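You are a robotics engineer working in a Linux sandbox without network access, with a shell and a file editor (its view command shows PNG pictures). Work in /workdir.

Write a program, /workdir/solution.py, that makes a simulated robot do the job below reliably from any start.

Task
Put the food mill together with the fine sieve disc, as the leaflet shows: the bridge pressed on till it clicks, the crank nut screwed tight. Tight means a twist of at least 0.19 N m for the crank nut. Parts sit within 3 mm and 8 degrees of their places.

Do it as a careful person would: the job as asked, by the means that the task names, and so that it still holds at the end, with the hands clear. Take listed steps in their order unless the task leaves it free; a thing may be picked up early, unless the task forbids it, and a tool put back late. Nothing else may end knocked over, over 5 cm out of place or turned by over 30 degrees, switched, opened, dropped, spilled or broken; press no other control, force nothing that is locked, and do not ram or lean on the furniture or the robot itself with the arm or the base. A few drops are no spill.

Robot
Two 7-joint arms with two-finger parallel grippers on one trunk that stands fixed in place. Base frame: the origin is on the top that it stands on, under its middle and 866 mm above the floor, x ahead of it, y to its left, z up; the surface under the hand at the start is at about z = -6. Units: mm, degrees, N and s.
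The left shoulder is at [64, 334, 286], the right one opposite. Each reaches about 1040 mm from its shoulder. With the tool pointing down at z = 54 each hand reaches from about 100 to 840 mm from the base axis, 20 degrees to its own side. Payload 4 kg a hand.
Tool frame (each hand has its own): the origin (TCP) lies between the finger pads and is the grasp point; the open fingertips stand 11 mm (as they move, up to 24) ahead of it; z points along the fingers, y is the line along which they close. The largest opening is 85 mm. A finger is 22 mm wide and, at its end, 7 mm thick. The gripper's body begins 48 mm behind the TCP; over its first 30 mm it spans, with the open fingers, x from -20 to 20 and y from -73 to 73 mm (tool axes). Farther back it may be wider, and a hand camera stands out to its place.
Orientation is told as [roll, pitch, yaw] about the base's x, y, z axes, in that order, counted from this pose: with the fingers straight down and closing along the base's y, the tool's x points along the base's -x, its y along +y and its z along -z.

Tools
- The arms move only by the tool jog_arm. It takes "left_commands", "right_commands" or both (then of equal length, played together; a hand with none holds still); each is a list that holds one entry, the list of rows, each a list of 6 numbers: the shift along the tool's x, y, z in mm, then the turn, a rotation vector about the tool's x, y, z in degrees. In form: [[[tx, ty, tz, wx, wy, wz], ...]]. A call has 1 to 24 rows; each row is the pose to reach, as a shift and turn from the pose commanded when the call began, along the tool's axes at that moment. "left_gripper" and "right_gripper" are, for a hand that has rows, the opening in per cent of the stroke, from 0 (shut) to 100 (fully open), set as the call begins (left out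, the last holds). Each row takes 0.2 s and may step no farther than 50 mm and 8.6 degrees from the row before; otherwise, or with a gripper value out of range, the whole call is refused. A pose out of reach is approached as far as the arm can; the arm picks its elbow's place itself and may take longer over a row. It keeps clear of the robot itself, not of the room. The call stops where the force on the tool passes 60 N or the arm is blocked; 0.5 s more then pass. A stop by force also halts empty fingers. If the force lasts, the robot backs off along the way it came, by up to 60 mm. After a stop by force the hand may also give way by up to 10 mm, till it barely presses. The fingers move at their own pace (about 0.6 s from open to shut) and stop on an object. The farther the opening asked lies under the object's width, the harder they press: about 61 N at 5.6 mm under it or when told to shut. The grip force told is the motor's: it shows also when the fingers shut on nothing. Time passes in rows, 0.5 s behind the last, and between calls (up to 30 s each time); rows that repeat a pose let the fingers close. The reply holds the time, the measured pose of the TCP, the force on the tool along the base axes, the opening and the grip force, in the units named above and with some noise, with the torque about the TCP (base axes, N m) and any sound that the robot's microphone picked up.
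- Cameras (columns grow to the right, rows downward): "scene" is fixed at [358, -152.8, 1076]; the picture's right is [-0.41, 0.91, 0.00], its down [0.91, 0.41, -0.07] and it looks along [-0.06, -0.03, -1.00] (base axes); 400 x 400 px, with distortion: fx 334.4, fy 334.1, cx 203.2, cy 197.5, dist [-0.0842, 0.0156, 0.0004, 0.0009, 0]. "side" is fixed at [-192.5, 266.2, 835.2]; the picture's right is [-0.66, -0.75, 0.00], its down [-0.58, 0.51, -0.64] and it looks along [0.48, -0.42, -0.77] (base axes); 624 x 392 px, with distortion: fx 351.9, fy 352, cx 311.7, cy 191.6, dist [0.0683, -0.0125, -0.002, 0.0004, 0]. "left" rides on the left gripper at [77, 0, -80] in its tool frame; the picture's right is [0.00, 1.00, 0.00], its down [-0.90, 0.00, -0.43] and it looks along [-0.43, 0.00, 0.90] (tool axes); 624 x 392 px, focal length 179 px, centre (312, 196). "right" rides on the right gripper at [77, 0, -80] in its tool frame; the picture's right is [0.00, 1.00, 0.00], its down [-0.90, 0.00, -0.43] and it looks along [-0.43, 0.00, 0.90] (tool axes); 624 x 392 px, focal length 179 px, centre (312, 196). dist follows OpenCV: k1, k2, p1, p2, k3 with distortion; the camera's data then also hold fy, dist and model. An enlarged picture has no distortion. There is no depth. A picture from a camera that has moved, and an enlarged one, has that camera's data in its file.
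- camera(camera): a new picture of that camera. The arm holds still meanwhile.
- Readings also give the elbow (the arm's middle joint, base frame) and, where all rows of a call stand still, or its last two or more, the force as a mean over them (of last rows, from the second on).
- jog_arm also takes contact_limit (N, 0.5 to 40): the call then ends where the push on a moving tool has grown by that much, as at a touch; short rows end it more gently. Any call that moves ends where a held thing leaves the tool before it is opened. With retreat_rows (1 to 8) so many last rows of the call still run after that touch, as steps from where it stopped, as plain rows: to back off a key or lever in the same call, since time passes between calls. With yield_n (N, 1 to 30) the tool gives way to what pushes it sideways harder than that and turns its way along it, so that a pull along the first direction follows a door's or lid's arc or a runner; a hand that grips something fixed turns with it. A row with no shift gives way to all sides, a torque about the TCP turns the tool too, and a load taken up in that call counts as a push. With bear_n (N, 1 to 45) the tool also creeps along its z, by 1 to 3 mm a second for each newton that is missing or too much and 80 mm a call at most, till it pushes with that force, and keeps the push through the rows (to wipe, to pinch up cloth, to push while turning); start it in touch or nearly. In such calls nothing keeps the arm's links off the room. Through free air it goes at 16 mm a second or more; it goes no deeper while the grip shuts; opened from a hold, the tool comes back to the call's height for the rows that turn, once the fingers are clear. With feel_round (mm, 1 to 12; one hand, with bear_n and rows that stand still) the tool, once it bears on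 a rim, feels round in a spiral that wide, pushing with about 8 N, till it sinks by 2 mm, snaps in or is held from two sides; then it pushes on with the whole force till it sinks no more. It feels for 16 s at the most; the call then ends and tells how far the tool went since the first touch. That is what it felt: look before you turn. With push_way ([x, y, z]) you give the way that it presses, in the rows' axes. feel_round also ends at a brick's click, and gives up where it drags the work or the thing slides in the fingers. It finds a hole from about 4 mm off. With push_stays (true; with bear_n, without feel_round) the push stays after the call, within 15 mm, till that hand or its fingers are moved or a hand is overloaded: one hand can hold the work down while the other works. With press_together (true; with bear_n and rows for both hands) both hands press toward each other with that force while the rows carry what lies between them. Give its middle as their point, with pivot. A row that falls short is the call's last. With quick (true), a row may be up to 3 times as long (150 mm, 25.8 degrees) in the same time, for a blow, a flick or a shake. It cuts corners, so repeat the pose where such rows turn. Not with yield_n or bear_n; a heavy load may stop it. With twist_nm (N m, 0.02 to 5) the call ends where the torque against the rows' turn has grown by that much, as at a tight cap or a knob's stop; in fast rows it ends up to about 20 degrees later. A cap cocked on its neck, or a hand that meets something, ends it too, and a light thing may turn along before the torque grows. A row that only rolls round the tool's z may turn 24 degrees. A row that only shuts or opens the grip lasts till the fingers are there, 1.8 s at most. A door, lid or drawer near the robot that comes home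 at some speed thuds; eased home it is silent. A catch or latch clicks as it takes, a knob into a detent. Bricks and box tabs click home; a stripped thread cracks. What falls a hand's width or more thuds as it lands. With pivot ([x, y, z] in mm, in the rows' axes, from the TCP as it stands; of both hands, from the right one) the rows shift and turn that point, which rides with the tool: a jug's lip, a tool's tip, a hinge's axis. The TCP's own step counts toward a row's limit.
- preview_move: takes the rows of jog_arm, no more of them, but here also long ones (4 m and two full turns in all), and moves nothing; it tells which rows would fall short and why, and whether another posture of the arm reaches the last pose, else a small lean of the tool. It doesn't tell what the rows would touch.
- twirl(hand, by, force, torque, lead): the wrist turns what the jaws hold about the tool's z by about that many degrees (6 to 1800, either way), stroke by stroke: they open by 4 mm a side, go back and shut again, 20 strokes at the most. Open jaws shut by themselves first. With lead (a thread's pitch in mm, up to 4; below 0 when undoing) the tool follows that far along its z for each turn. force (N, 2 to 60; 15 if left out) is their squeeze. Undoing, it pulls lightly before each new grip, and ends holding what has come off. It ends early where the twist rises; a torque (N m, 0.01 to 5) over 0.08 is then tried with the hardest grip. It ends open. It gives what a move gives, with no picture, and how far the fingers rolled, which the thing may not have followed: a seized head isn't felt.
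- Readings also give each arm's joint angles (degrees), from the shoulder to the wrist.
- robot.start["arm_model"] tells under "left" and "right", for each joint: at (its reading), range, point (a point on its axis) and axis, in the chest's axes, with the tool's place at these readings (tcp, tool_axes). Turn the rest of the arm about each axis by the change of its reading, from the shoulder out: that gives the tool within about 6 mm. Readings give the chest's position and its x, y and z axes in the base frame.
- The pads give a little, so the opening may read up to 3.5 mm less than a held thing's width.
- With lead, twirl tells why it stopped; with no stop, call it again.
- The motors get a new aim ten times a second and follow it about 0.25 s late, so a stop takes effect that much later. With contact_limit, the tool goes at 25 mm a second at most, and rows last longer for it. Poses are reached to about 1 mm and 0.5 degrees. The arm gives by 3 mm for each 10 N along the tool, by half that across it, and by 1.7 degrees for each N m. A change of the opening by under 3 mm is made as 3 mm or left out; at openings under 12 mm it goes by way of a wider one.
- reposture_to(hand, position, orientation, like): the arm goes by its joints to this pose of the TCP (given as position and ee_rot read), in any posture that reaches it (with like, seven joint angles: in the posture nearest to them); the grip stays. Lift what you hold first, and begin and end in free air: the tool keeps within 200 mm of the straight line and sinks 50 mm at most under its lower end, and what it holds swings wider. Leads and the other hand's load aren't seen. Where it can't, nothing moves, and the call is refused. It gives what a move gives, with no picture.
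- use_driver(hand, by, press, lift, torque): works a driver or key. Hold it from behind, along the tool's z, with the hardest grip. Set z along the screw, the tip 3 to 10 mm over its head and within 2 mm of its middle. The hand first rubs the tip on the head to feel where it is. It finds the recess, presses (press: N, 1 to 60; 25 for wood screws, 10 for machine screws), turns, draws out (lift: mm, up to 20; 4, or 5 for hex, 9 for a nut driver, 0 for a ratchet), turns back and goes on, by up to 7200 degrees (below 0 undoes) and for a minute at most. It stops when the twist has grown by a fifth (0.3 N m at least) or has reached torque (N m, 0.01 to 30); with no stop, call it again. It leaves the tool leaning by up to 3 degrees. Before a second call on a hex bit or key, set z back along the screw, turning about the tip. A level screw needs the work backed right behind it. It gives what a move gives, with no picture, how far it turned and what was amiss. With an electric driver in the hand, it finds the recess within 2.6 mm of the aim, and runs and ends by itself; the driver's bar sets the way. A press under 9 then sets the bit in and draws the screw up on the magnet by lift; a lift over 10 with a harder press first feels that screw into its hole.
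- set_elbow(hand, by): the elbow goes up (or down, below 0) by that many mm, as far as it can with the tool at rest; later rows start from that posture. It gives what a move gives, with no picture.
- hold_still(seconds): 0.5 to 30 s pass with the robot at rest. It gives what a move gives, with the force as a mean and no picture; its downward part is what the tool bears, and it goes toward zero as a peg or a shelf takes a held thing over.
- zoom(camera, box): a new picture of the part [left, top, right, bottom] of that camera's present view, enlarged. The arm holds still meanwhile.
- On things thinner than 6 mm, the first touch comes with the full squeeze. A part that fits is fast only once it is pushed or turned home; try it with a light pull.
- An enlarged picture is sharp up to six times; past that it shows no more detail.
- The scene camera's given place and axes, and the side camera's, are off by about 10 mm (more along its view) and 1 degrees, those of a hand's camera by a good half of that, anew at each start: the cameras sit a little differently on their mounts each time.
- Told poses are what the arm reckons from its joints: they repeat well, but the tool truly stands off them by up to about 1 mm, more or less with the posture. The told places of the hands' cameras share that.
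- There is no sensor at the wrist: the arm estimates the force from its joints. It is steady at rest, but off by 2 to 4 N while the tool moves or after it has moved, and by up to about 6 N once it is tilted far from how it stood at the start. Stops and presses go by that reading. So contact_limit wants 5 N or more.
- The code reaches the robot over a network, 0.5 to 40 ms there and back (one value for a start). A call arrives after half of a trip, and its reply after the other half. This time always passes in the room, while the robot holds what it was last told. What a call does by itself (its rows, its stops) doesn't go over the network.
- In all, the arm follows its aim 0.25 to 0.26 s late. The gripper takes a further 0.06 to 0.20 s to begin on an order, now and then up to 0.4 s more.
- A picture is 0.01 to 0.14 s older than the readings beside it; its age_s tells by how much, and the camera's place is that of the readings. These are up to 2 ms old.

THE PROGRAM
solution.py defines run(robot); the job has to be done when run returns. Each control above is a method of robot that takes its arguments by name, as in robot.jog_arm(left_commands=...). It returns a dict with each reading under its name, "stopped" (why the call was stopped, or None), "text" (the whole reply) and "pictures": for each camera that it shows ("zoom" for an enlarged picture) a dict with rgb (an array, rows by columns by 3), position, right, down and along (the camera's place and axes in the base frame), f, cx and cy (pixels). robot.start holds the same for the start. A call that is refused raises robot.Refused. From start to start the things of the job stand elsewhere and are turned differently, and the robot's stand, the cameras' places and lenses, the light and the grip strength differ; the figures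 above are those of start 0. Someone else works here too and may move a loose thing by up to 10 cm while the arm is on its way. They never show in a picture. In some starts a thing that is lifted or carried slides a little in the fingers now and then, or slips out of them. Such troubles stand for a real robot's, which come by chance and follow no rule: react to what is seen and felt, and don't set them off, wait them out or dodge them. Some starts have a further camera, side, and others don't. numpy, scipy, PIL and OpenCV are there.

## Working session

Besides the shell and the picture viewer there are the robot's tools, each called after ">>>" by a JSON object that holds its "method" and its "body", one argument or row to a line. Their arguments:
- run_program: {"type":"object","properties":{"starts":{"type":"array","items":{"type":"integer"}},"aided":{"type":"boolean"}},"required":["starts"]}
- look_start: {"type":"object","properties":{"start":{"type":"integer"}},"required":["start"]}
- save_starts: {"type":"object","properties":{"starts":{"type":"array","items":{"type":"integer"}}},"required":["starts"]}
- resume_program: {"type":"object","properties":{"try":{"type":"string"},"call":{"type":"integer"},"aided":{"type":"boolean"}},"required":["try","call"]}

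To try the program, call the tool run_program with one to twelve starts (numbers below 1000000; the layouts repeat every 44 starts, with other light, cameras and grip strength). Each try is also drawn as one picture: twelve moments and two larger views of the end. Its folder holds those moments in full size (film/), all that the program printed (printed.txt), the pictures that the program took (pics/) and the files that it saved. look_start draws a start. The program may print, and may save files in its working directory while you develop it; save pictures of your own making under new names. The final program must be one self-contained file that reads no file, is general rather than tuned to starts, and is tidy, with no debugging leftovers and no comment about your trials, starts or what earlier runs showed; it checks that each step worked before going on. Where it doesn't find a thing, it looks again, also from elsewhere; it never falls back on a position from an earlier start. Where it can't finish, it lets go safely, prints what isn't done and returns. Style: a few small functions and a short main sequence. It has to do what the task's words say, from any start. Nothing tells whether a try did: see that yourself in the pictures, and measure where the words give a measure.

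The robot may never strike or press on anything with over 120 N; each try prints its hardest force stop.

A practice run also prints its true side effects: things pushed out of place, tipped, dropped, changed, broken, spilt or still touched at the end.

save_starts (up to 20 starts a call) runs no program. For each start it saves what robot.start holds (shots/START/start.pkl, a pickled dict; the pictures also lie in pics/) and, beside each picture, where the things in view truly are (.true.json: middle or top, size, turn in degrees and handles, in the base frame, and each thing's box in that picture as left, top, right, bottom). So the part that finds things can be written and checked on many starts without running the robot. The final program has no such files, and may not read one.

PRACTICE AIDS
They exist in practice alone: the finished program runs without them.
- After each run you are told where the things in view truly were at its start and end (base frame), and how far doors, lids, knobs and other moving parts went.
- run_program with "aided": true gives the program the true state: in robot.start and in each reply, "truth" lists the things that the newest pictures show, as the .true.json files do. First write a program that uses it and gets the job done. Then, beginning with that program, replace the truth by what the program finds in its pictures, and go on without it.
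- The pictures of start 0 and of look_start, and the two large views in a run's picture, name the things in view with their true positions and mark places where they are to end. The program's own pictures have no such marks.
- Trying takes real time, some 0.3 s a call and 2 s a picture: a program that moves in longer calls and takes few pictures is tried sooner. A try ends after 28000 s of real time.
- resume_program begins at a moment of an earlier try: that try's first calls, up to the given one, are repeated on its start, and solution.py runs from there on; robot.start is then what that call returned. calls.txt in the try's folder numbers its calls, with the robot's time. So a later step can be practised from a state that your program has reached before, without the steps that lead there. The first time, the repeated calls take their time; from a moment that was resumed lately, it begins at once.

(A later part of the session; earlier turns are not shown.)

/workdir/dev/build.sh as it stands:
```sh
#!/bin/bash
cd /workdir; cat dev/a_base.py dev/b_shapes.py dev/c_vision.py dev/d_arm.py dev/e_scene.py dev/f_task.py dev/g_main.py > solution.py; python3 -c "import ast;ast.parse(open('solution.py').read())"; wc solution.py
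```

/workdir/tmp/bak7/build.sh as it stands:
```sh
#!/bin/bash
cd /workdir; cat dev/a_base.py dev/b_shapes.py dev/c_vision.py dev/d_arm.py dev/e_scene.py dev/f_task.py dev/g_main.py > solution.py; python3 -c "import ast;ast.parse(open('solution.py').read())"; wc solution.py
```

```bash
cd /workdir && cat dev/d_arm.py dev/e_scene.py
```

```text
# ---------------------------------------------------------------- the arms

JOINT_LIMITS = np.array([175, 126, 175, 145, 175, 117, 175])
UPPER_ARM, FOREARM, WRIST_TO_TCP = 420.8, 314.4, 309.5
COLUMNS = np.array([[0, 0], [60, 330], [60, -330]])
CLEAR_HEIGHT, LOOK_HEIGHT, PARK_HEIGHT, FREE_AHEAD, OPEN = 210, 310, 370, 370, 85
STANCES = np.vstack([turn(Z, way) @ turn(Y, lean) @ YAWS @ DOWN
                     for lean in (0, 15, 30) for way in range(0, 360, 45 if lean else 360)])


def zyz(R):
    return np.degrees([np.arctan2(R[..., 1, 2], R[..., 0, 2]), np.arccos(np.clip(R[..., 2, 2], -1, 1)),
                       np.arctan2(R[..., 2, 1], -R[..., 2, 0])])


def lean_of(tools):
    return angle(tools[..., :3, 2], -Z)


class Arm:
    def __init__(self, robot, side):
        self.robot, self.side, self.outward = robot, side, 1 if side == 'left' else -1
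        self.shoulder = np.array([60, 330 * self.outward, 286.0])
        self.signs = np.array([-1, 1, 1, 1, 1, 1, 1] if side == 'left' else [1, 1, -1, 1, -1, 1, -1])
        self.berth = pose((320, 580 * self.outward, PARK_HEIGHT)) @ turn(Z, 180) @ DOWN
        self.other, self.load, self.clicks, self.stays = None, [], 0, False
        self.note(robot.start)
        self.lens = robot.start['pictures'][side]
        self.mount = self.told_mount = inv(self.tool) @ told_camera(self.lens)

    def note(self, reply):
        position, angles, self.gap, self.force, self.joints = (
            np.array(reply[f'{self.side}_{name}'])[()]
            for name in ('position', 'ee_rot', 'grip_width', 'contact_force', 'joint angles'))
        self.tool = pose(position, Rotation.from_euler('xyz', angles, degrees=True).as_matrix()) @ DOWN
        self.clicks += len(re.findall('heard.*(?:snap|click)', reply['text']))
        self.reply = reply
        if self.load and (self.gap < 0.5 or 'left the tool' in (reply['stopped'] or '')):
            self.load = []
            raise Trouble('it slipped out of the fingers')
        return reply['stopped']

    def jog(self, rows, gap=None, **how):
        how[self.side + '_commands'] = [np.array(rows, float).tolist()]
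        if gap is not None:
            how[self.side + '_gripper'] = float(np.clip(100 * gap / OPEN, 0, 100))
        return self.note(self.robot.jog_arm(**how))

    def grip(self, gap):
        if abs(gap - self.gap) > 1:
            self.jog(np.zeros((3, 6)), gap)

    def shut_on(self, width):
        self.grip(width + 3)
        self.grip(0)
        if abs(self.gap - width) > 3:
            raise Trouble('the fingers missed it')

    def move(self, T, step=30, **how):
        """Goes straight to a pose; tells why it stopped, if it did."""
        six = as_six(inv(self.tool) @ T)
        count = min(23, int(max(norm(six[:3]) / step, norm(six[3:]) / 8)) + 1)
        return self.jog([six * min(k / count, 1) for k in range(1, count + 2)], **how)

    def is_at(self, T, within=4):
        return norm(as_six(inv(self.tool) @ T)) < within

    def posture(self, tools):
        """For each tool pose, joint angles with the elbow up, and how awkward they are (infinite: out of reach)."""
        wrist = (tools[:, :3, 3] - WRIST_TO_TCP * tools[:, :3, 2] - self.shoulder)[:, None]
        reach, aside = norm(wrist, axis=-1, keepdims=True), unit(np.cross(Z, wrist))
        along = np.clip((UPPER_ARM ** 2 - FOREARM ** 2 + reach ** 2) / (2 * reach), 0, UPPER_ARM - 1)
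        swivel = np.radians(np.arange(-45, 46, 5))[:, None]
        elbow = along * unit(wrist) + np.sqrt(UPPER_ARM ** 2 - along ** 2) * (
            np.cos(swivel) * np.cross(unit(wrist), aside) + np.sin(swivel) * aside)
        hinge = unit(np.cross(elbow, wrist))
        upper, fore = (np.stack([np.cross(hinge, z), hinge, z], -1) for z in (unit(elbow), unit(wrist - elbow)))
        hand = np.swapaxes(fore, -1, -2) @ (tools @ turn(Z, 180))[:, None, :3, :3]
        joints = np.stack([*zyz(upper), angle(elbow, wrist - elbow), *zyz(hand)], -1) * self.signs
        spare = JOINT_LIMITS - abs(joints)
        cost = (swivel[:, 0] / 0.6) ** 2 + 6 * ((1 - spare / [40, 20, 40, 8, 40, 20, 40]).clip(0) ** 2).sum(-1)
        cost += 6 * (1 - joints[..., 5] / 20).clip(0) ** 2
        cost[(spare < [10, 5, 10, 3, 10, 4, 12]).any(-1) | (joints[..., 3] < 25) | (reach[..., 0] < 200)] = np.inf
        hand = apply(tools, np.array([[0, 0, -100], [55, 0, -130], [40, 0, -300]]))
        cost[(norm(hand[:, :, None, :2] - COLUMNS * (1, self.outward), axis=-1) < (105, 105, 190)).any((1, 2))] = np.inf
        across = (-self.outward * tools[:, 1, 3] / 200).clip(0) ** 3
        far = (hand[..., 0].max(1) - FREE_AHEAD - 100).clip(0) / 40
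        return joints[np.arange(len(tools)), cost.argmin(1)], cost.min(1) + across + far ** 2

    def reposture(self, T):
        angles = Rotation.from_matrix((T @ DOWN)[:3, :3]).as_euler('xyz', degrees=True)
        self.note(self.robot.reposture_to(hand=self.side, position=T[:3, 3].tolist(), orientation=angles.tolist(),
                                          like=self.posture(T[None])[0][0].tolist()))

    def polar(self, T):
        """A tool pose as bearing, distance and height from the shoulder, the lean, and the roll from outward."""
        x, y, z = T[:3, 3] - self.shoulder
        bearing, lean = np.degrees(np.arctan2(y, x)), swing(-Z, T[:3, 2])
        return np.r_[bearing, np.hypot(x, y), z, as_six(lean)[3:], heading(turn(Z, -bearing) @ inv(lean) @ T)]

    def route(self, T):
        """Steps that swing round the shoulder to a pose, so that the wrist need not roll through its stop."""
        here, there = self.polar(self.tool), self.polar(T)
        change = there - here
        count = int(max(norm(change[:3] * (max(here[1], there[1]) / 57, 1, 1)) / 40,
                        (norm(change[3:6]) + abs(change[0] + change[6])) / 8)) + 1
        steps = np.array([pose(self.shoulder + turn(Z, bearing)[:3, :3] @ (distance, 0, height))
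                          @ nudge(np.r_[0, 0, 0, lean]) @ turn(Z, bearing + roll + 180) @ DOWN
                          for bearing, distance, height, *lean, roll in np.linspace(here, there, count + 1)[1:]])
        steps[:, 0, 3] = steps[:, 0, 3].clip(max=max(self.tool[0, 3], T[0, 3], FREE_AHEAD))
        return steps

    def sweep(self, T):
        for _ in range(5):
            steps = self.route(T)
            if self.jog([as_six(inv(self.tool) @ step) for step in steps[:21]]) or len(steps) <= 21:
                return

    def rise(self, height=CLEAR_HEIGHT):
        if self.tool[2, 3] < height - 5:
            self.move(raised(self.tool, height), step=20)

    def travel(self, T, within=4):
        """Rises clear of the things, crosses over and comes down to a pose; the other arm makes way first."""
        if T is not self.berth and not self.other.stays:
            self.other.park()
        self.rise()
        above = raised(T, CLEAR_HEIGHT)
        if np.isinf(self.posture(self.route(above))[1][2:]).any():
            self.sweep(self.berth)
        self.sweep(above)
        if not self.is_at(above, within) or abs(self.joints[0]) > 130:
            self.sweep(self.berth)
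            with suppress(self.robot.Refused):
                self.reposture(self.berth)
            self.sweep(above)
        if self.move(T, **{'contact_limit': 10} if T[2, 3] < CLEAR_HEIGHT else {}) or not self.is_at(T, within):
            raise Trouble(f'the {self.side} hand did not get to its place')

    def park(self):
        if not self.is_at(self.berth):
            self.travel(self.berth)

    def photo(self, points, margin=10):
        """An enlarged picture that takes in the points, with a margin in mm."""
        seen, size = apply(inv(self.tool @ self.mount), points), np.array(self.lens['rgb'].shape[1::-1])
        low, high = ((seen[:, :2] + m) / seen[:, 2:].clip(1) * self.lens['f'] + size / 2 for m in (-margin, margin))
        low, high = low.min(0).clip(0, size), high.max(0).clip(0, size)
        half = size / 2 * max(*(high - low) / size, 1 / 6)
        middle = np.clip((low + high) / 2, half, size - half)
        frame = [int(round(k)) for k in (*middle - half, *middle + half)]
        return View(self, self.robot.zoom(camera=self.side, box=frame)['pictures']['zoom'])

    def stances(self, point):
        """Poses from which the camera looks down on the point, and how awkward each is."""
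        point = np.minimum(point, (FREE_AHEAD + 70, np.inf, np.inf))
        tools = raised(pose(point) @ STANCES @ pose((point[2] - LOOK_HEIGHT) * Z), LOOK_HEIGHT)
        joints, cost = self.posture(tools)
        beyond = ((tools @ self.mount)[:, 0, 3] - point[0] - 60).clip(0)
        return tools, cost + (lean_of(tools) / 15) ** 2 + abs(joints - self.joints)[:, 6] / 150 + beyond / 20

    def look(self, points, count=1):
        """Pictures of the points from above, each from another side."""
        (tools, cost), views = self.stances((points.min(0) + points.max(0)) / 2), []
        if np.isinf(cost.min()):
            raise Trouble('no posture gives that view')
        eyes = (tools @ self.mount)[:, :3, 3]
        for _ in range(count):
            self.travel(tools[cost.argmin()], 50)
            if not self.load:
                self.grip(OPEN)
            views.append(self.photo(points, 15))
            cost += 12 * (1 - norm(eyes - eyes[cost.argmin()], axis=1) / 230).clip(0)
        return views


# ---------------------------------------------------------------- finding the parts

Part = namedtuple('Part', 'title round seat entry play ups grips')
Grip = namedtuple('Grip', 'point width depth turns dislike', defaults=[0])  # depth: how far the fingertips pass the point
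VANE_GRIPS = [Grip(turn(Z, way)[:3, :3] @ (42, 0, z), 2, 10, turn(Z, way) @ turn(X, 90 + slope) @ YAWS[::12], 7)
              for way, z, slope in ((45, -7.8, 7), (105, -0.9, 11), (165, 8.4, 13))]
BRIDGE_GRIPS = [Grip((x, 0, 3), 26, 8, turn(X, skew) @ YAWS[::12], abs(x) / 6 + abs(skew))
                for x in (0, 55, -55) for skew in (0, 14, -14, 28, -28)]
# seat: its height over the rim; entry: how far it slides to the seat; play: how far it may be turned there;
# ups: the ways up that it may lie
PARTS = {
    'pan': Part('pan', False, 0, 0, 0, [Z], []),
    'disc': Part('fine sieve disc', True, -72, 20, 360, [Z, X + Z], [Grip((0, 0, 10), 22, 5, YAWS)]),
    'paddle': Part('paddle', False, -56, 16, 360, [Z, (3, 1, 9), (-3, 9, -1), (-7, -5, -5), (0, -9, -5), (7, -5, -5)],
                   [Grip((0, 0, 44), 15, 12, YAWS), *VANE_GRIPS]),
    'bridge': Part('bridge', False, 0.8, 30, 3, [Z, -Z], BRIDGE_GRIPS),
    'crank': Part('crank', False, 9.5, 20, 15, [Z, Y, -Y, (4, 0, -9)],
                  [Grip((0, 0, 6), 24, 5, YAWS[::12]), Grip((64, 0, 31), 22, 10, YAWS, 10)]),
    'nut': Part('crank nut', True, 27.2, 4, 360, [],
                [Grip((0, 0, 8), 27, 5.5, YAWS), Grip((0, 0, 7), 14, 1.5, turn(X, 90)[None], 5)])}
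BOARD, PAN_HEIGHT = 12, 100.3
PLACES = np.array([(x, y, 0) for y in (440, 220, 0, -220, -440) for x in (180, 380)])
EVERY_WAY = [np.array(way) for way in product((0, 1, -1), repeat=3)][1:]


class Scene:
    """The two arms, the mill's size, where its parts were last seen and which of them are fitted."""

    def __init__(self, robot):
        self.robot = robot
        self.arms = self.left, self.right = Arm(robot, 'left'), Arm(robot, 'right')
        self.left.other, self.right.other = self.right, self.left
        self.at, self.fitted, self.survey, self.focus = {}, [], [], np.array([350.0, 0, 0])
        self.scale, self.table, self.views, self.blocked, self.past_snug = 0.96, 0, [], [], 0
        self.shapes = mill_shapes(self.scale)

    def mill(self, without=None):
        return [(self.shapes[name], self.at[name]) for name in self.fitted if name != without]

    def record(self, name, T):
        """Notes a part's pose; what is fitted goes with the pan."""
        if name == 'pan':
            self.at.update({other: T @ inv(self.at['pan']) @ self.at[other] for other in self.fitted})
        self.at[name] = T

    def look(self, points, count=1):
        arm = min(self.arms, key=lambda a: a.stances(points.mean(0))[1].min() + 20 * len(a.load) + 2 * a.is_at(a.berth))
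        return arm.look(points, count)

    def look_over(self, place, count=1):
        return self.look(ring(170, 0) + (*place[:2], 0), count)

    def rating(self, name, views, T):
        """The match of a part at a pose, weighed by whether it has the part's fine holes or its colour."""
        shape, likely = self.shapes[name], 1
        if name == 'disc':
            likely = max(count_holes(view, T, shape.radius) for view in views) > 130
        elif name == 'nut':
            black = max(blackness(view, T[:3] @ (*shape.middle, 1), T, [35]) for view in views)
            likely = np.interp(black, (0, 0.45, 1), (0.7, 1, 1.1))
        elif len(shape.reds):
            red = max(view.sample(redness(view), apply(T, shape.reds)).mean() for view in views)
            likely = np.interp(red, (0.05, 0.3), (0.8, 0) if name == 'bridge' and T[2, 2] < 0 else (0.7, 1))
        return likely * match(views, shape, T, self.mill(name))

    def sightings(self, name, views, place, height=BOARD):
        """Likely poses of a part in pictures of a place, lying at about that height over the table, and their ratings."""
        part, shape, middle = PARTS[name], self.shapes[name], np.r_[place[:2], self.table + height + 13 * (name == 'pan')]
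        if name == 'nut':
            return [(0.6 + min(dark, 0.7) / 3, pose(spot - shape.middle)) for spot, dark in black_spots(views, middle)]
        poses = distinct(scan(views, shape, shape.rests(np.array(part.ups)), middle), 15 * len(views) - 11, 2 - part.round)
        poses = [fit(views, shape, T, leeway(name, 8, 15, 12), self.mill(name))[0] for T in poses]
        return [(self.rating(name, views, T) * views[0].frames(apply(T, shape.points)).mean() ** 0.5, T) for T in poses]

    def likeliest(self, sightings, count=4):
        ranked = sorted(sightings, key=lambda item: norm(item[1][:2, 3] - self.focus[:2]) / 8000 - item[0])
        return distinct([T for score, T in ranked if score > 0.5 and 0 < T[0, 3] < 600
                         and norm(T[:2, 3] - COLUMNS, axis=1).min() > 80], count)

    def guesses(self, name):
        """Where a part may be: where it was last seen, then in new pictures from several sides, from the last trouble out."""
        if name in self.at:
            yield self.at[name]
        else:
            surveyed = self.likeliest([found for shot in zip(self.survey, PLACES) for found in self.sightings(name, *shot)])
            yield from surveyed
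            self.focus = surveyed[0][:3, 3] if surveyed else self.focus
        for place in [self.focus, *sorted(PLACES, key=lambda place: norm(place - self.focus))]:
            views = self.look_over(place, 3)
            by_mill = self.fitted and norm((place - self.at['pan'][:3, 3])[:2]) < 160
            for height in (BOARD / 2, PAN_HEIGHT * 0.3, PAN_HEIGHT)[:3 if by_mill else 1]:
                yield from self.likeliest(self.sightings(name, views, place, height), 3)

    def best_fit(self, views, name, T):
        """The pose of a part near T; the nut, which shows little from afar, is tried every way up."""
        shape, middle = self.shapes[name], pose(self.shapes[name].middle)
        for aside, degrees in ((12, 22), (4, 22), (3, 6)):
            ups = EVERY_WAY if name == 'nut' and degrees > 20 else [Z]
            T, _ = best_of(fit(views, shape, T @ middle @ swing(Z, up) @ inv(middle), leeway(name, aside, aside + 2, degrees),
                               self.mill(name)) for up in ups)
        return T

    def measure(self, name, guess):
        """Looks at a guessed pose from several sides and notes the true one; tells whether the part is there."""
        views = self.look(apply(guess, self.shapes[name].corners), 3 if name == 'nut' else 2)
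        T = self.best_fit(views, name, guess)
        if self.rating(name, views, T) < 0.55:
            return False
        self.record(name, T @ turn(Z, 90 - zyz(T)[2]) if PARTS[name].round else T)
        self.views = views
        return True

    def find(self, name):
        if not any(self.measure(name, guess) for guess in self.guesses(name)):
            raise Lost(f'the {PARTS[name].title} is nowhere to be seen')

    def find_pan(self):
        self.focus = self.at['pan'][:3, 3]
        self.find('pan')

    def still_there(self, arm, name):
        """Refines a part's pose by one picture from where the hand is; tells whether it has stayed about there."""
        shape = self.shapes[name]
        view = arm.photo(apply(self.at[name], shape.corners[shape.corners[:, 1] > -85]), 8)
        T, score = track([view], shape, self.at[name], [5, 5, 0.3, 0.1, 0.1, 4], self.mill(name))
        if score > 0.5:
            self.record(name, T)
        return score > 0.5

    def calibrate(self, arm, fingers, guess):
        """Fits the camera's mount, the pan's pose and the mill's size at once; tells whether it is the pan."""
        pan = self.shapes['pan']
        views = arm.look(apply(guess, pan.corners), 3)
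        T, _ = fit(views, pan, guess, leeway('pan', 12, 20, 6))

        def place(x, view):
            thing = pose() if view in fingers else inv(view.tool) @ T @ nudge(x[6:12]) @ enlarged(1 + x[12] / 100)
            return view.tool @ nudge(x[:6]) @ thing
        x = snap([(view, hand_shape(view.gap), ()) for view in fingers] + [(view, pan, ()) for view in views], place,
                 [5, 5, 5, 1, 1, 1, 5, 5, 5, 0.03, 0.03, 2, 3], (12, 12, 8, 8, 6, 6, 4, 4, 3, 3, 2, 2))
        if np.mean([match([view], pan, place(x, view)) for view in views]) < 0.6:
            return False
        arm.mount, self.scale = inv(nudge(x[:6])) @ arm.mount, self.scale * (1 + x[12] / 100)
        self.shapes, self.at['pan'], self.fitted = mill_shapes(self.scale), T @ nudge(x[6:12]), ['pan']
        self.table = self.at['pan'][2, 3] - PAN_HEIGHT * self.scale
        return True


def leeway(name, aside, up, degrees):
    tip = 0.05 if name == 'pan' else degrees
    return [aside, aside, up, tip, tip, degrees]


def sight_fingers(arm):
    """Takes the arm out of the way and corrects its camera's mount by pictures of its own fingers."""
    drawn_in = arm.shoulder + 300 * unit((arm.tool[:3, 3] - arm.shoulder) * (1, 1, 0))
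    arm.move(raised(pose(drawn_in, arm.tool[:3, :3]), PARK_HEIGHT))
    arm.reposture(arm.berth)
    views = []
    for gap in (10, 50, OPEN):
        arm.grip(gap)
        views.append(arm.photo(apply(arm.tool, hand_shape(arm.gap).points), 14))
    samples = [(view, *thin(view.outline(hand_shape(view.gap), view.tool), 150)) for view in views]
    arm.mount = inv(best_nudge(lambda N: sum(view.nearness(view.tool @ N, *sample) for view, *sample in samples),
                               [18, 18, 26, 2, 2, 2])) @ arm.mount
    return views


def get_bearings(scene):
    fingers = [sight_fingers(arm) for arm in scene.arms]
    scene.survey = [scene.look_over(place) for place in PLACES]
    for guess in scene.guesses('pan'):
        if scene.calibrate(scene.right, fingers[1], guess) and scene.calibrate(scene.left, fingers[0], scene.at['pan']):
            return
    raise Lost('the pan is nowhere to be seen')
```

```bash
cd /workdir && cat dev/f_task.py dev/g_main.py
```

```text
# ---------------------------------------------------------------- handling the parts

Plan = namedtuple('Plan', 'cost arm grip width goal where')
SEAT, TABLE, AIR = (12, 33), (30, 58), (200, 100)  # how far the tool leans there with ease, and at the most
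MEETING = pose((FREE_AHEAD, 0, 280))  # where one hand gives a part to the other
# how far a grip may be off centre and short of its depth
SHORT_GRIPS = ((0, 0), (0, 2), (0, 4), (0, 7), (4, 2), (-4, 2), (4, 4), (-4, 4), (8, 2), (-8, 2))


def upright(place, degrees):
    return pose(place) @ turn(Z, degrees)


def at_knob(scene, degrees):
    """The left hand's pose round the knob of a crank with that heading; it comes from the side, camera down."""
    knob = upright(scene.at['pan'][:3, 3], degrees) @ pose(np.multiply((66, 0, 38), scene.scale))
    return knob @ turn(Y, 65) @ DOWN @ turn(Z, 180) @ pose(-12 * Z)


def crank_heading(scene):
    """Where the crank should point for the left hand to hold it: as nearly to the left as that arm finds easy."""
    return min(range(45, 91, 5), key=lambda degrees: effort(scene.left, at_knob(scene, degrees)[None], 90, 90)[0] - degrees / 30)


def seats(scene, name):
    """The poses in which a part sits right, going by the parts that are fitted."""
    pan, s = scene.at['pan'], scene.scale
    axis = scene.at['paddle'] @ pose(76 * s * Z) if 'bridge' in scene.fitted else pan
    place = (*axis[:2, 3], pan[2, 3] + PARTS[name].seat * s)
    if name == 'paddle':
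        return upright(place, crank_heading(scene) - 90)[None]
    if name == 'crank':
        return upright(place, heading(scene.at['paddle']) + 90)[None]
    return upright(place, heading(pan)) @ YAWS[::12 if name == 'bridge' else 3]


def is_seated(scene, name):
    errors = abs(np.array([as_six(inv(seat) @ scene.at[name]) for seat in seats(scene, name)]))
    return (errors < (3, 3, 7 if name == 'nut' else 3.5, 10, 10, PARTS[name].play)).all(1).any()


def free_spot(scene, name):
    """A plain patch of the table near a part, to set it down on."""
    shape, here = scene.shapes[name], scene.focus.clip((280, -400, 0), (360, 400, 0))
    view, = scene.look_over(here)
    spots = np.mgrid[-80:81:8, -120:121:8, :1].reshape(3, -1).T + here + (scene.table + BOARD / 2) * Z
    room = view.sample(view.apart.min(0), spots).clip(max=shape.radius + 15) * view.frames(spots)
    crowded = norm((spots - scene.at['pan'][:3, 3])[:, :2], axis=1) < 160 + shape.radius
    return spots[(room - 0.1 * norm((spots - here)[:, :2], axis=1) - 100 * crowded).argmax()]


def grips(scene, name, T, most):
    """The tool's poses in a part's frame that grip it at a pose, the widths there and how much each is disliked."""
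    s, found = scene.scale, []
    for grip, pitch, (aside, less) in product(PARTS[name].grips, np.arange(0, 360, 7.5), SHORT_GRIPS):
        reach = pose((aside, 0, max(grip.depth - less, 1.5) - fingertip(grip.width * s)))
        holds = pose(np.multiply(grip.point, s)) @ grip.turns @ turn(Y, pitch) @ DOWN @ reach
        dislike = (abs(aside) + less) / 2 + grip.dislike
        found += [(hold, grip.width * s, dislike) for hold in holds[lean_of(T @ holds) < most]
                  if not any(alike(T @ hold, tried) for tried in scene.blocked)]
    return found


def alike(tool, other):
    return (abs((tool * other)[:3, 1:3].sum(0)) > 0.94).all() and norm((tool - other)[:3, 3]) < 20


def has_room(tool, gap, floor, things):
    """Whether the hand stays off the things, the top under it and whatever lies low round about."""
    hand = hand_shape(round(gap))
    corners = apply(tool, hand.corners)
    return (corners[:, 2] - floor > np.where(hand.corners[:, 2] > -85, 0.5, 40)).all() and all(
        hand.distance(apply(inv(tool) @ T, np.r_[shape.points[::3], shape.corners[::3]])).min() > 1
        and shape.distance(apply(inv(T), corners)).min() > 1 for shape, T in things)


def meets_board(scene, tool, width):
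    """Whether an open finger would come down on a board instead of beside it."""
    top, sides = scene.table + BOARD * scene.scale, np.outer((1, -1), (width / 2 + 4, width / 2 + 15))
    tips = apply(tool, box(12, tuple(sides.flat), fingertip(width) - np.arange(0, 20, 3)))
    bare = np.any([view.sample(view.wood, tips * (1, 1, 0) + top * Z) for view in scene.views], axis=0)
    return (tips[~bare, 2] < top + 1).any()


def effort(arm, tools, ease, most):
    """How awkward each pose and the way down to it are; infinite if the tool leans by more than the most."""
    steep, cost = lean_of(tools) < most, np.full(len(tools), np.inf)
    cost[steep] = arm.posture(tools[steep])[1] + arm.posture(raised(tools[steep] @ pose(-70 * Z), CLEAR_HEIGHT))[1] / 2
    return cost + (lean_of(tools) / ease) ** 2


def can_take(scene, name, T, hold, width):
    """Whether the open fingers fit round a part at a pose."""
    shape = scene.shapes[name]
    floor = apply(T, shape.corners)[:, 2].min().clip(scene.table, scene.table + BOARD)
    if floor < scene.table + BOARD / 2 and meets_board(scene, T @ hold, width):
        return False
    return all(has_room(T @ hold, width + more, floor, [(shape, T), *scene.mill()]) for more in (4, 14))


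def plan(scene, name, goals, where, arms=None, start=None, hand=()):
    """The easiest arm and grip that take a part to one of the goals, from where it lies or from a start in the air."""
    T, leans = (scene.at[name], TABLE) if start is None else (start, AIR)
    found, arms = grips(scene, name, T, leans[1]), arms or scene.arms
    if not found:
        return None
    holds, widths, dislike = map(np.array, zip(*found))
    cost = np.array([dislike + effort(arm, T @ holds, *leans) + [effort(arm, goal @ holds, *where) for goal in goals]
                     for arm in arms])
    takes = lru_cache(None)(lambda k: can_take(scene, name, T, holds[k], widths[k]))
    for a, g, k in zip(*np.unravel_index(cost.argsort(None)[:np.isfinite(cost).sum()], cost.shape)):
        if takes(k) and has_room(goals[g] @ holds[k], widths[k] + 8, scene.table + BOARD / 2, [*scene.mill(), *hand]):
            return Plan(cost[a, g, k], arms[a], holds[k], widths[k], goals[g], where)


def ways_by_both_hands(scene, name):
    """Pairs of plans: one hand holds the part up with its top toward the other, which takes it to its seat."""
    for arm, yaw in product(scene.arms, YAWS[::6]):
        shown = MEETING @ turn(X, 90 * arm.outward) @ yaw
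        second = plan(scene, name, seats(scene, name), SEAT, [arm.other], shown)
        first = second and plan(scene, name, shown[None], AIR, [arm], hand=[(hand_shape(second.width + 8), shown @ second.grip)])
        if first:
            yield first, second


def ways(scene, name):
    """Plans that seat a part; failing that, ones that set it down upright, pass it on or turn its top toward an arm."""
    yield plan(scene, name, seats(scene, name), SEAT),
    spots = pose(free_spot(scene, name)) @ YAWS
    for tilt in (0, 20, 90, 100, 112, 135, 180):
        if tilt == 90 and name != 'nut':
            yield from sorted(ways_by_both_hands(scene, name), key=lambda way: way[0].cost + way[1].cost)
        rests = scene.shapes[name].rests([turn(X, way * tilt)[:3, 2] for way in (1, -1)])
        yield plan(scene, name, np.vstack([spots[::3 if tilt < 90 else 12] @ rest for rest in rests]), TABLE),


def choose(scene, name):
    for way in filter(all, ways(scene, name)):
        return way
    scene.blocked = []
    raise Trouble('no hand can take it as it lies')


def check_load(arm):
    """Sees how the held part sits in the fingers now."""
    (shape, held), = arm.load
    view = arm.photo(apply(arm.tool @ held, shape.corners), 8)
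    T, score = track([view], shape, view.tool @ held, [4] * 6)
    if score < 0.4:
        raise Trouble('it does not sit right in the fingers')
    arm.load = [(shape, inv(view.tool) @ T)]


def lift(arm, idle):
    """Lifts the load in short steps; where that takes more than its weight, it is stuck and is twisted free."""
    start, held = arm.tool, arm.load[0][1]
    for height in (7, 14, 21, 30):
        for twist in [(0,)] + 4 * [(35, -35, 0)]:
            for degrees in twist:
                arm.move(pose(height * Z) @ start @ held @ turn(Z, degrees) @ inv(held), step=4)
            if idle - arm.force[2] < 5.5:
                break
        else:
            arm.move(start, step=4, contact_limit=15)
            let_go(arm)
            raise Trouble('it is stuck')


def grasp(scene, name, plan):
    """Shuts the fingers on a part where it is seen; gives the downward force that the empty hand reads."""
    arm, target = plan.arm, scene.at[name] @ plan.grip
    scene.blocked.append(target)
    arm.grip(plan.width + 14)
    arm.travel(target @ pose(-70 * Z))
    if not scene.still_there(arm, name) or norm((scene.at[name] @ plan.grip - target)[:3, 3]) > 6:
        raise Trouble('it has been moved')
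    target, idle = target @ pose((inv(target) @ scene.at[name] @ plan.grip)[1, 3] * Y), arm.force[2]
    arm.move(target, step=5, contact_limit=8)
    if not arm.is_at(target, 2.5):
        raise Trouble('something is in the way of the fingers')
    arm.shut_on(plan.width)
    arm.load, scene.blocked = [(scene.shapes[name], inv(plan.grip))], []
    arm.clicks = arm.other.clicks = 0
    return idle


def pick(scene, name, plan):
    arm = plan.arm
    lift(arm, grasp(scene, name, plan))
    with suppress(Trouble):
        check_load(arm)
    if norm((inv(arm.load[0][1]) - plan.grip)[:3, 3]) > 6:
        arm.move(scene.at[name] @ plan.grip, step=5, contact_limit=6)
        let_go(arm)
        raise Trouble('it slides in the fingers')


def hand_over(scene, name, first, second):
    giver = first.arm
    giver.travel(carrying(giver, first.goal, 0))
    check_load(giver)
    scene.at[name], giver.stays = giver.tool @ giver.load[0][1], True
    grasp(scene, name, second)
    let_go(giver)


def let_go(arm):
    arm.load, arm.stays = [], False
    arm.grip(min(arm.gap + 9, OPEN))
    arm.move(arm.tool @ pose(-60 * Z), step=10)


def carrying(arm, goal, height):
    """The tool's pose that holds the load at a height over its goal."""
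    return pose(height * Z) @ goal @ inv(arm.load[0][1])


def set_down(scene, name, arm, goal):
    arm.travel(carrying(arm, goal, 40))
    arm.move(carrying(arm, goal, -15), step=3, contact_limit=6)
    scene.at[name] = arm.tool @ arm.load[0][1]
    let_go(arm)


def lower(arm, goal, entry):
    """Lowers the load into its seat, feeling for the way in if it lands on an edge; tells how high it stays."""
    for height in sorted({entry + 3, min(entry + 3, 14)}, reverse=True):
        for _ in range(3):
            if arm.is_at(carrying(arm, goal, height), 0.6) or arm.move(carrying(arm, goal, height), 3, contact_limit=6):
                break
    arm.move(carrying(arm, goal, -5), step=1.5, contact_limit=6)
    for allowed in (1.5, 3.2, 3.2):
        high = (arm.tool - carrying(arm, goal, 0))[2, 3]
        if high < allowed:
            break
        arm.jog(np.zeros((4, 6)), bear_n=8, feel_round=3, push_way=(-arm.tool[2, :3]).tolist())
    return high


def hover(scene, arm, hold):
    """Goes high over a pose that is given in the pan's frame, and follows the pan if it has been moved."""
    arm.travel(raised(scene.at['pan'] @ hold, CLEAR_HEIGHT))
    if not scene.still_there(arm, 'pan'):
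        scene.find_pan()
        arm.travel(raised(scene.at['pan'] @ hold, CLEAR_HEIGHT))


def insert(scene, name, plan):
    arm, seat, entry = plan.arm, inv(scene.at['pan']) @ plan.goal, PARTS[name].entry * scene.scale
    hover(scene, arm, carrying(arm, seat, 0))
    for _ in range(4):
        check_load(arm)
        arm.move(carrying(arm, scene.at['pan'] @ seat, entry + 12), step=10, contact_limit=10)
        check_load(arm)
        scene.still_there(arm, 'pan')
        scene.at[name], idle = scene.at['pan'] @ seat, arm.force[2]
        if -4.5 < lower(arm, scene.at[name], entry) < 3.2:
            return let_go(arm)
        lift(arm, idle)
    raise Trouble('it does not go into its seat')


def survey_mill(scene, name):
    """Looks at the mill from two sides and notes where its parts are, up to the one named; gives those not found."""
    views, missing = scene.look(apply(scene.at['pan'], lathe((95, 0), (50, -72))), 2), []
    for part in dict.fromkeys(['pan', {'bridge': 'paddle', 'nut': 'crank'}.get(name, name), name]):
        shape, spread = scene.shapes[part], leeway(part, 4, 1.5, 1 if part == 'disc' else 8)
        others = scene.mill(part) + [(scene.shapes[name], scene.at[name])]
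        T, score = track(views, shape, scene.at[part], spread, others)
        if score < 0.68 and part in ('paddle', 'crank'):
            T, score = best_of(fit(views, shape, scene.at[part] @ yaw, spread, others) for yaw in YAWS)
        if score > 0.5:
            scene.record(part, T)
        else:
            missing.append(PARTS[part].title)
    if 'pan' in missing:
        scene.find_pan()
    return missing


def review(scene, name):
    for title in survey_mill(scene, name):
        raise Trouble(f'the {title} is not where it should be')


def clear_hands(scene):
    """Sets down what a hand still holds, opens the fingers and lifts the hands off the work."""
    for arm in sorted(scene.arms, key=lambda a: len(a.load)):
        arm.stays = False
        if arm.load:
            name, = (name for name, shape in scene.shapes.items() if shape is arm.load[0][0])
            goals = pose(free_spot(scene, name)) @ YAWS @ scene.shapes[name].rests([-arm.load[0][1][2, :3]])[0]
            set_down(scene, name, arm, goals[arm.posture(carrying(arm, goals, 0))[1].argmin()])
        elif arm.tool[2, 3] < LOOK_HEIGHT - 10:
            scene.focus = arm.tool[:3, 3]
            let_go(arm)
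        arm.rise()


# ---------------------------------------------------------------- the steps of the job

SNUG, TIGHT = 0.08, 0.35  # N m; tight has a margin for rubbing over the 0.19 that is asked
THREAD_PITCH = 1.0
STROKE = 135  # the wrist rolls this far to either side


def put_on(scene, name):
    for _ in range(4):
        handled = name in scene.at
        scene.find(name)
        if handled:
            survey_mill(scene, scene.fitted[-1])
        scene.focus = scene.at[name][:3, 3]
        if is_seated(scene, name):
            break
        plans = choose(scene, name)
        pick(scene, name, plans[0])
        if len(plans) > 1:
            hand_over(scene, name, *plans)
        if plans[-1].where == SEAT:
            insert(scene, name, plans[-1])
            break
        set_down(scene, name, plans[0].arm, plans[0].goal)
    else:
        raise Trouble('it cannot be turned the right way up')
    review(scene, name)
    if not is_seated(scene, name):
        raise Trouble('it does not sit right')
    scene.fitted.append(name)


def press_bridge(scene):
    """Presses on both red pads, harder each time, till the bridge clicks."""
    if any(arm.clicks for arm in scene.arms):
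        return
    holds = YAWS[6::12] @ pose((fingertip(OPEN) + 3) * Z) @ DOWN
    arm, hold = min(product(scene.arms, holds),
                    key=lambda way: way[0].posture(scene.at['pan'] @ way[1][None])[1][0] + way[0].is_at(way[0].berth))
    arm.grip(OPEN)
    hover(scene, arm, hold)
    arm.move(scene.at['pan'] @ pose(20 * Z) @ hold, step=5, contact_limit=8)
    if not arm.move(scene.at['pan'] @ hold, step=2, contact_limit=6):
        raise Trouble('the fingers did not meet the bridge')
    for force in (15, 25, 35, 45):
        arm.jog(np.zeros((10, 6)), bear_n=force, yield_n=2)
        if arm.clicks:
            break
    else:
        arm.jog([(0, 0, 5, 0, 0, 0)] * 5)
    let_go(arm)
    if not arm.clicks:
        raise Trouble('the bridge did not click')


def cage_knob(scene):
    """Sets the left fingers loosely round the crank's knob, from the side; gives the force that they read idle."""
    arm, width, hold = scene.left, 22 * scene.scale, at_knob(scene, heading(scene.at['crank']))
    arm.grip(width + 20)
    arm.travel(hold @ pose(-50 * Z))
    if arm.move(hold, step=5, contact_limit=10):
        raise Trouble('something is in the way of the fingers')
    arm.shut_on(width)
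    arm.grip(arm.gap + 3.5)
    arm.stays = True
    return np.array(scene.robot.hold_still(seconds=1)['left_mean force'])


def twist_on_knob(scene, idle):
    """The twist on the nut in N m, from the force with which the knob leans on the left fingers."""
    lever = 0.064 * scene.scale * scene.at['crank'][:3, 0]
    return np.cross(scene.right.reply['left_contact_force'] - idle, lever)[2]


def over_nut(scene, wrist):
    """The right hand's pose round the nut, its fingertips clear of the crank, with the wrist at that roll."""
    place = np.r_[scene.at['nut'][:2, 3], scene.at['pan'][2, 3] + 21 * scene.scale + 4.5 + fingertip(26)]
    x, y, _ = place - scene.right.shoulder
    return upright(place, np.degrees(np.arctan2(y, x)) + wrist + 180) @ DOWN


def grip_nut(scene, wrist):
    arm, width = scene.right, 27 * scene.scale
    arm.grip(width + 12)
    if norm((arm.tool - over_nut(scene, wrist))[:3, 3]) > 10:
        arm.travel(pose(50 * Z) @ over_nut(scene, wrist))
        if not scene.still_there(arm, 'nut'):
            raise Trouble('the nut is not where it was')
    else:
        arm.sweep(over_nut(scene, wrist))
    if not arm.is_at(over_nut(scene, wrist), 1) and arm.move(over_nut(scene, wrist), step=4, contact_limit=8):
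        raise Trouble('something is in the way of the fingers')
    arm.shut_on(width)


def roll(arm, degrees):
    """Rolls the hand clockwise, following the thread."""
    angles = np.linspace(0, degrees, int(abs(degrees) / 8) + 2)[1:]
    arm.jog([(0, 0, THREAD_PITCH * a / 360, 0, 0, a) for a in angles])


def stroke(scene, idle):
    """Turns the nut with a fresh grip, in small steps once it is snug; tells after how many degrees it was tight."""
    arm, turned = scene.right, 0
    wrist = arm.polar(arm.tool)[6]
    wrist = wrist if scene.past_snug and abs(wrist) < STROKE - 30 else STROKE
    grip_nut(scene, wrist)
    while turned < wrist + STROKE:
        step = 6 if scene.past_snug else 30
        roll(arm, step)
        turned, twist = turned + step, twist_on_knob(scene, idle)
        if twist > SNUG:
            scene.past_snug += step
        elif turned > 60:
            scene.past_snug = max(scene.past_snug - step, 0)
        if twist > TIGHT:
            roll(arm, -8)
            return turned
    return np.inf


def point_crank(scene, degrees, within):
    """Turns the crank to a heading by the nut, which takes it along."""
    for _ in range(4):
        miss = heading(turn(Z, -degrees) @ scene.at['crank'])
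        if abs(miss) < within:
            return
        grip_nut(scene, miss / 2)
        roll(scene.right, miss)
        let_go(scene.right)
        for name in ('paddle', 'crank'):
            scene.at[name] = scene.at[name] @ turn(Z, -miss)
        review(scene, 'nut')
    raise Trouble('the crank does not follow')


def tighten_nut(scene):
    """Holds the crank and turns the nut well past snug, till two fresh grips in a row find it tight at once."""
    review(scene, 'nut')
    point_crank(scene, crank_heading(scene), 12)
    idle, strokes = cage_knob(scene), [np.inf]
    while sum(strokes[-2:]) > 42 or scene.past_snug < 180:
        if len(strokes) > 30:
            raise Trouble('the nut does not get tight')
        strokes.append(stroke(scene, idle))
    let_go(scene.right)
    let_go(scene.left)
    scene.left.park()
    scene.at['nut'] = pose((*scene.at['nut'][:2, 3], scene.at['pan'][2, 3] + 21 * scene.scale))
    scene.at['crank'] = upright(scene.at['crank'][:3, 3], heading(scene.at['crank']))
    review(scene, 'nut')


STEPS = [('find the pan', get_bearings),
         ('put in the fine sieve disc', partial(put_on, name='disc')),
         ('put in the paddle', partial(put_on, name='paddle')),
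         ('put on the bridge', partial(put_on, name='bridge')),
         ('press the bridge till it clicks', press_bridge),
         ('put on the crank', partial(put_on, name='crank')),
         ('put on the crank nut', partial(put_on, name='nut')),
         ('screw the crank nut tight', tighten_nut),
         ('turn the crank away from the handle', lambda scene: point_crank(scene, heading(scene.at['pan']) + 93, 4))]


def attempt(scene, title, step, patience=14):
    """Tries a step, with free hands each time, till it works; tells whether it did."""
    while patience > 0:
        try:
            clear_hands(scene)
            step(scene)
            return True
        except (Trouble, scene.robot.Refused) as trouble:
            print(f'{title}: {trouble}')
            patience -= 7 if isinstance(trouble, Lost) else 1
    return False


def run(robot):
    scene, to_do = Scene(robot), list(STEPS)
    while to_do and attempt(scene, *to_do[0]):
        del to_do[0]
    attempt(scene, 'take the hands away', lambda scene: [arm.park() for arm in scene.arms])
    print('Not done: ' + '; '.join(title for title, _ in to_do) if to_do else 'The food mill is put together.')
```

View /workdir/runs/038_start95/ov621_review_nut.jpg

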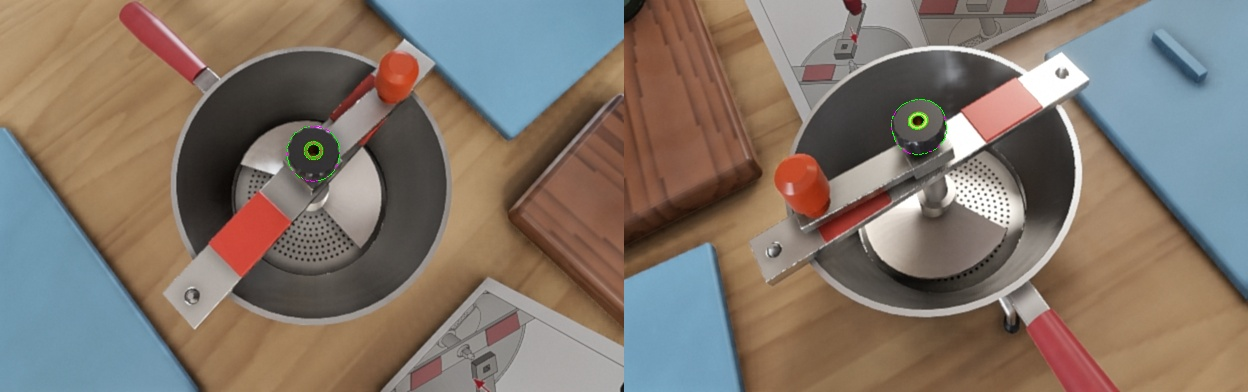

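```bash
cd /workdir && bash dev/build.sh && python3 -m pyflakes solution.py; mkdir -p tmp/bak8 && cp dev/[a-g]_*.py tmp/bak8/
```

```text
 1267  7880 61271 solution.py
python3.13: No module named pyflakes
```

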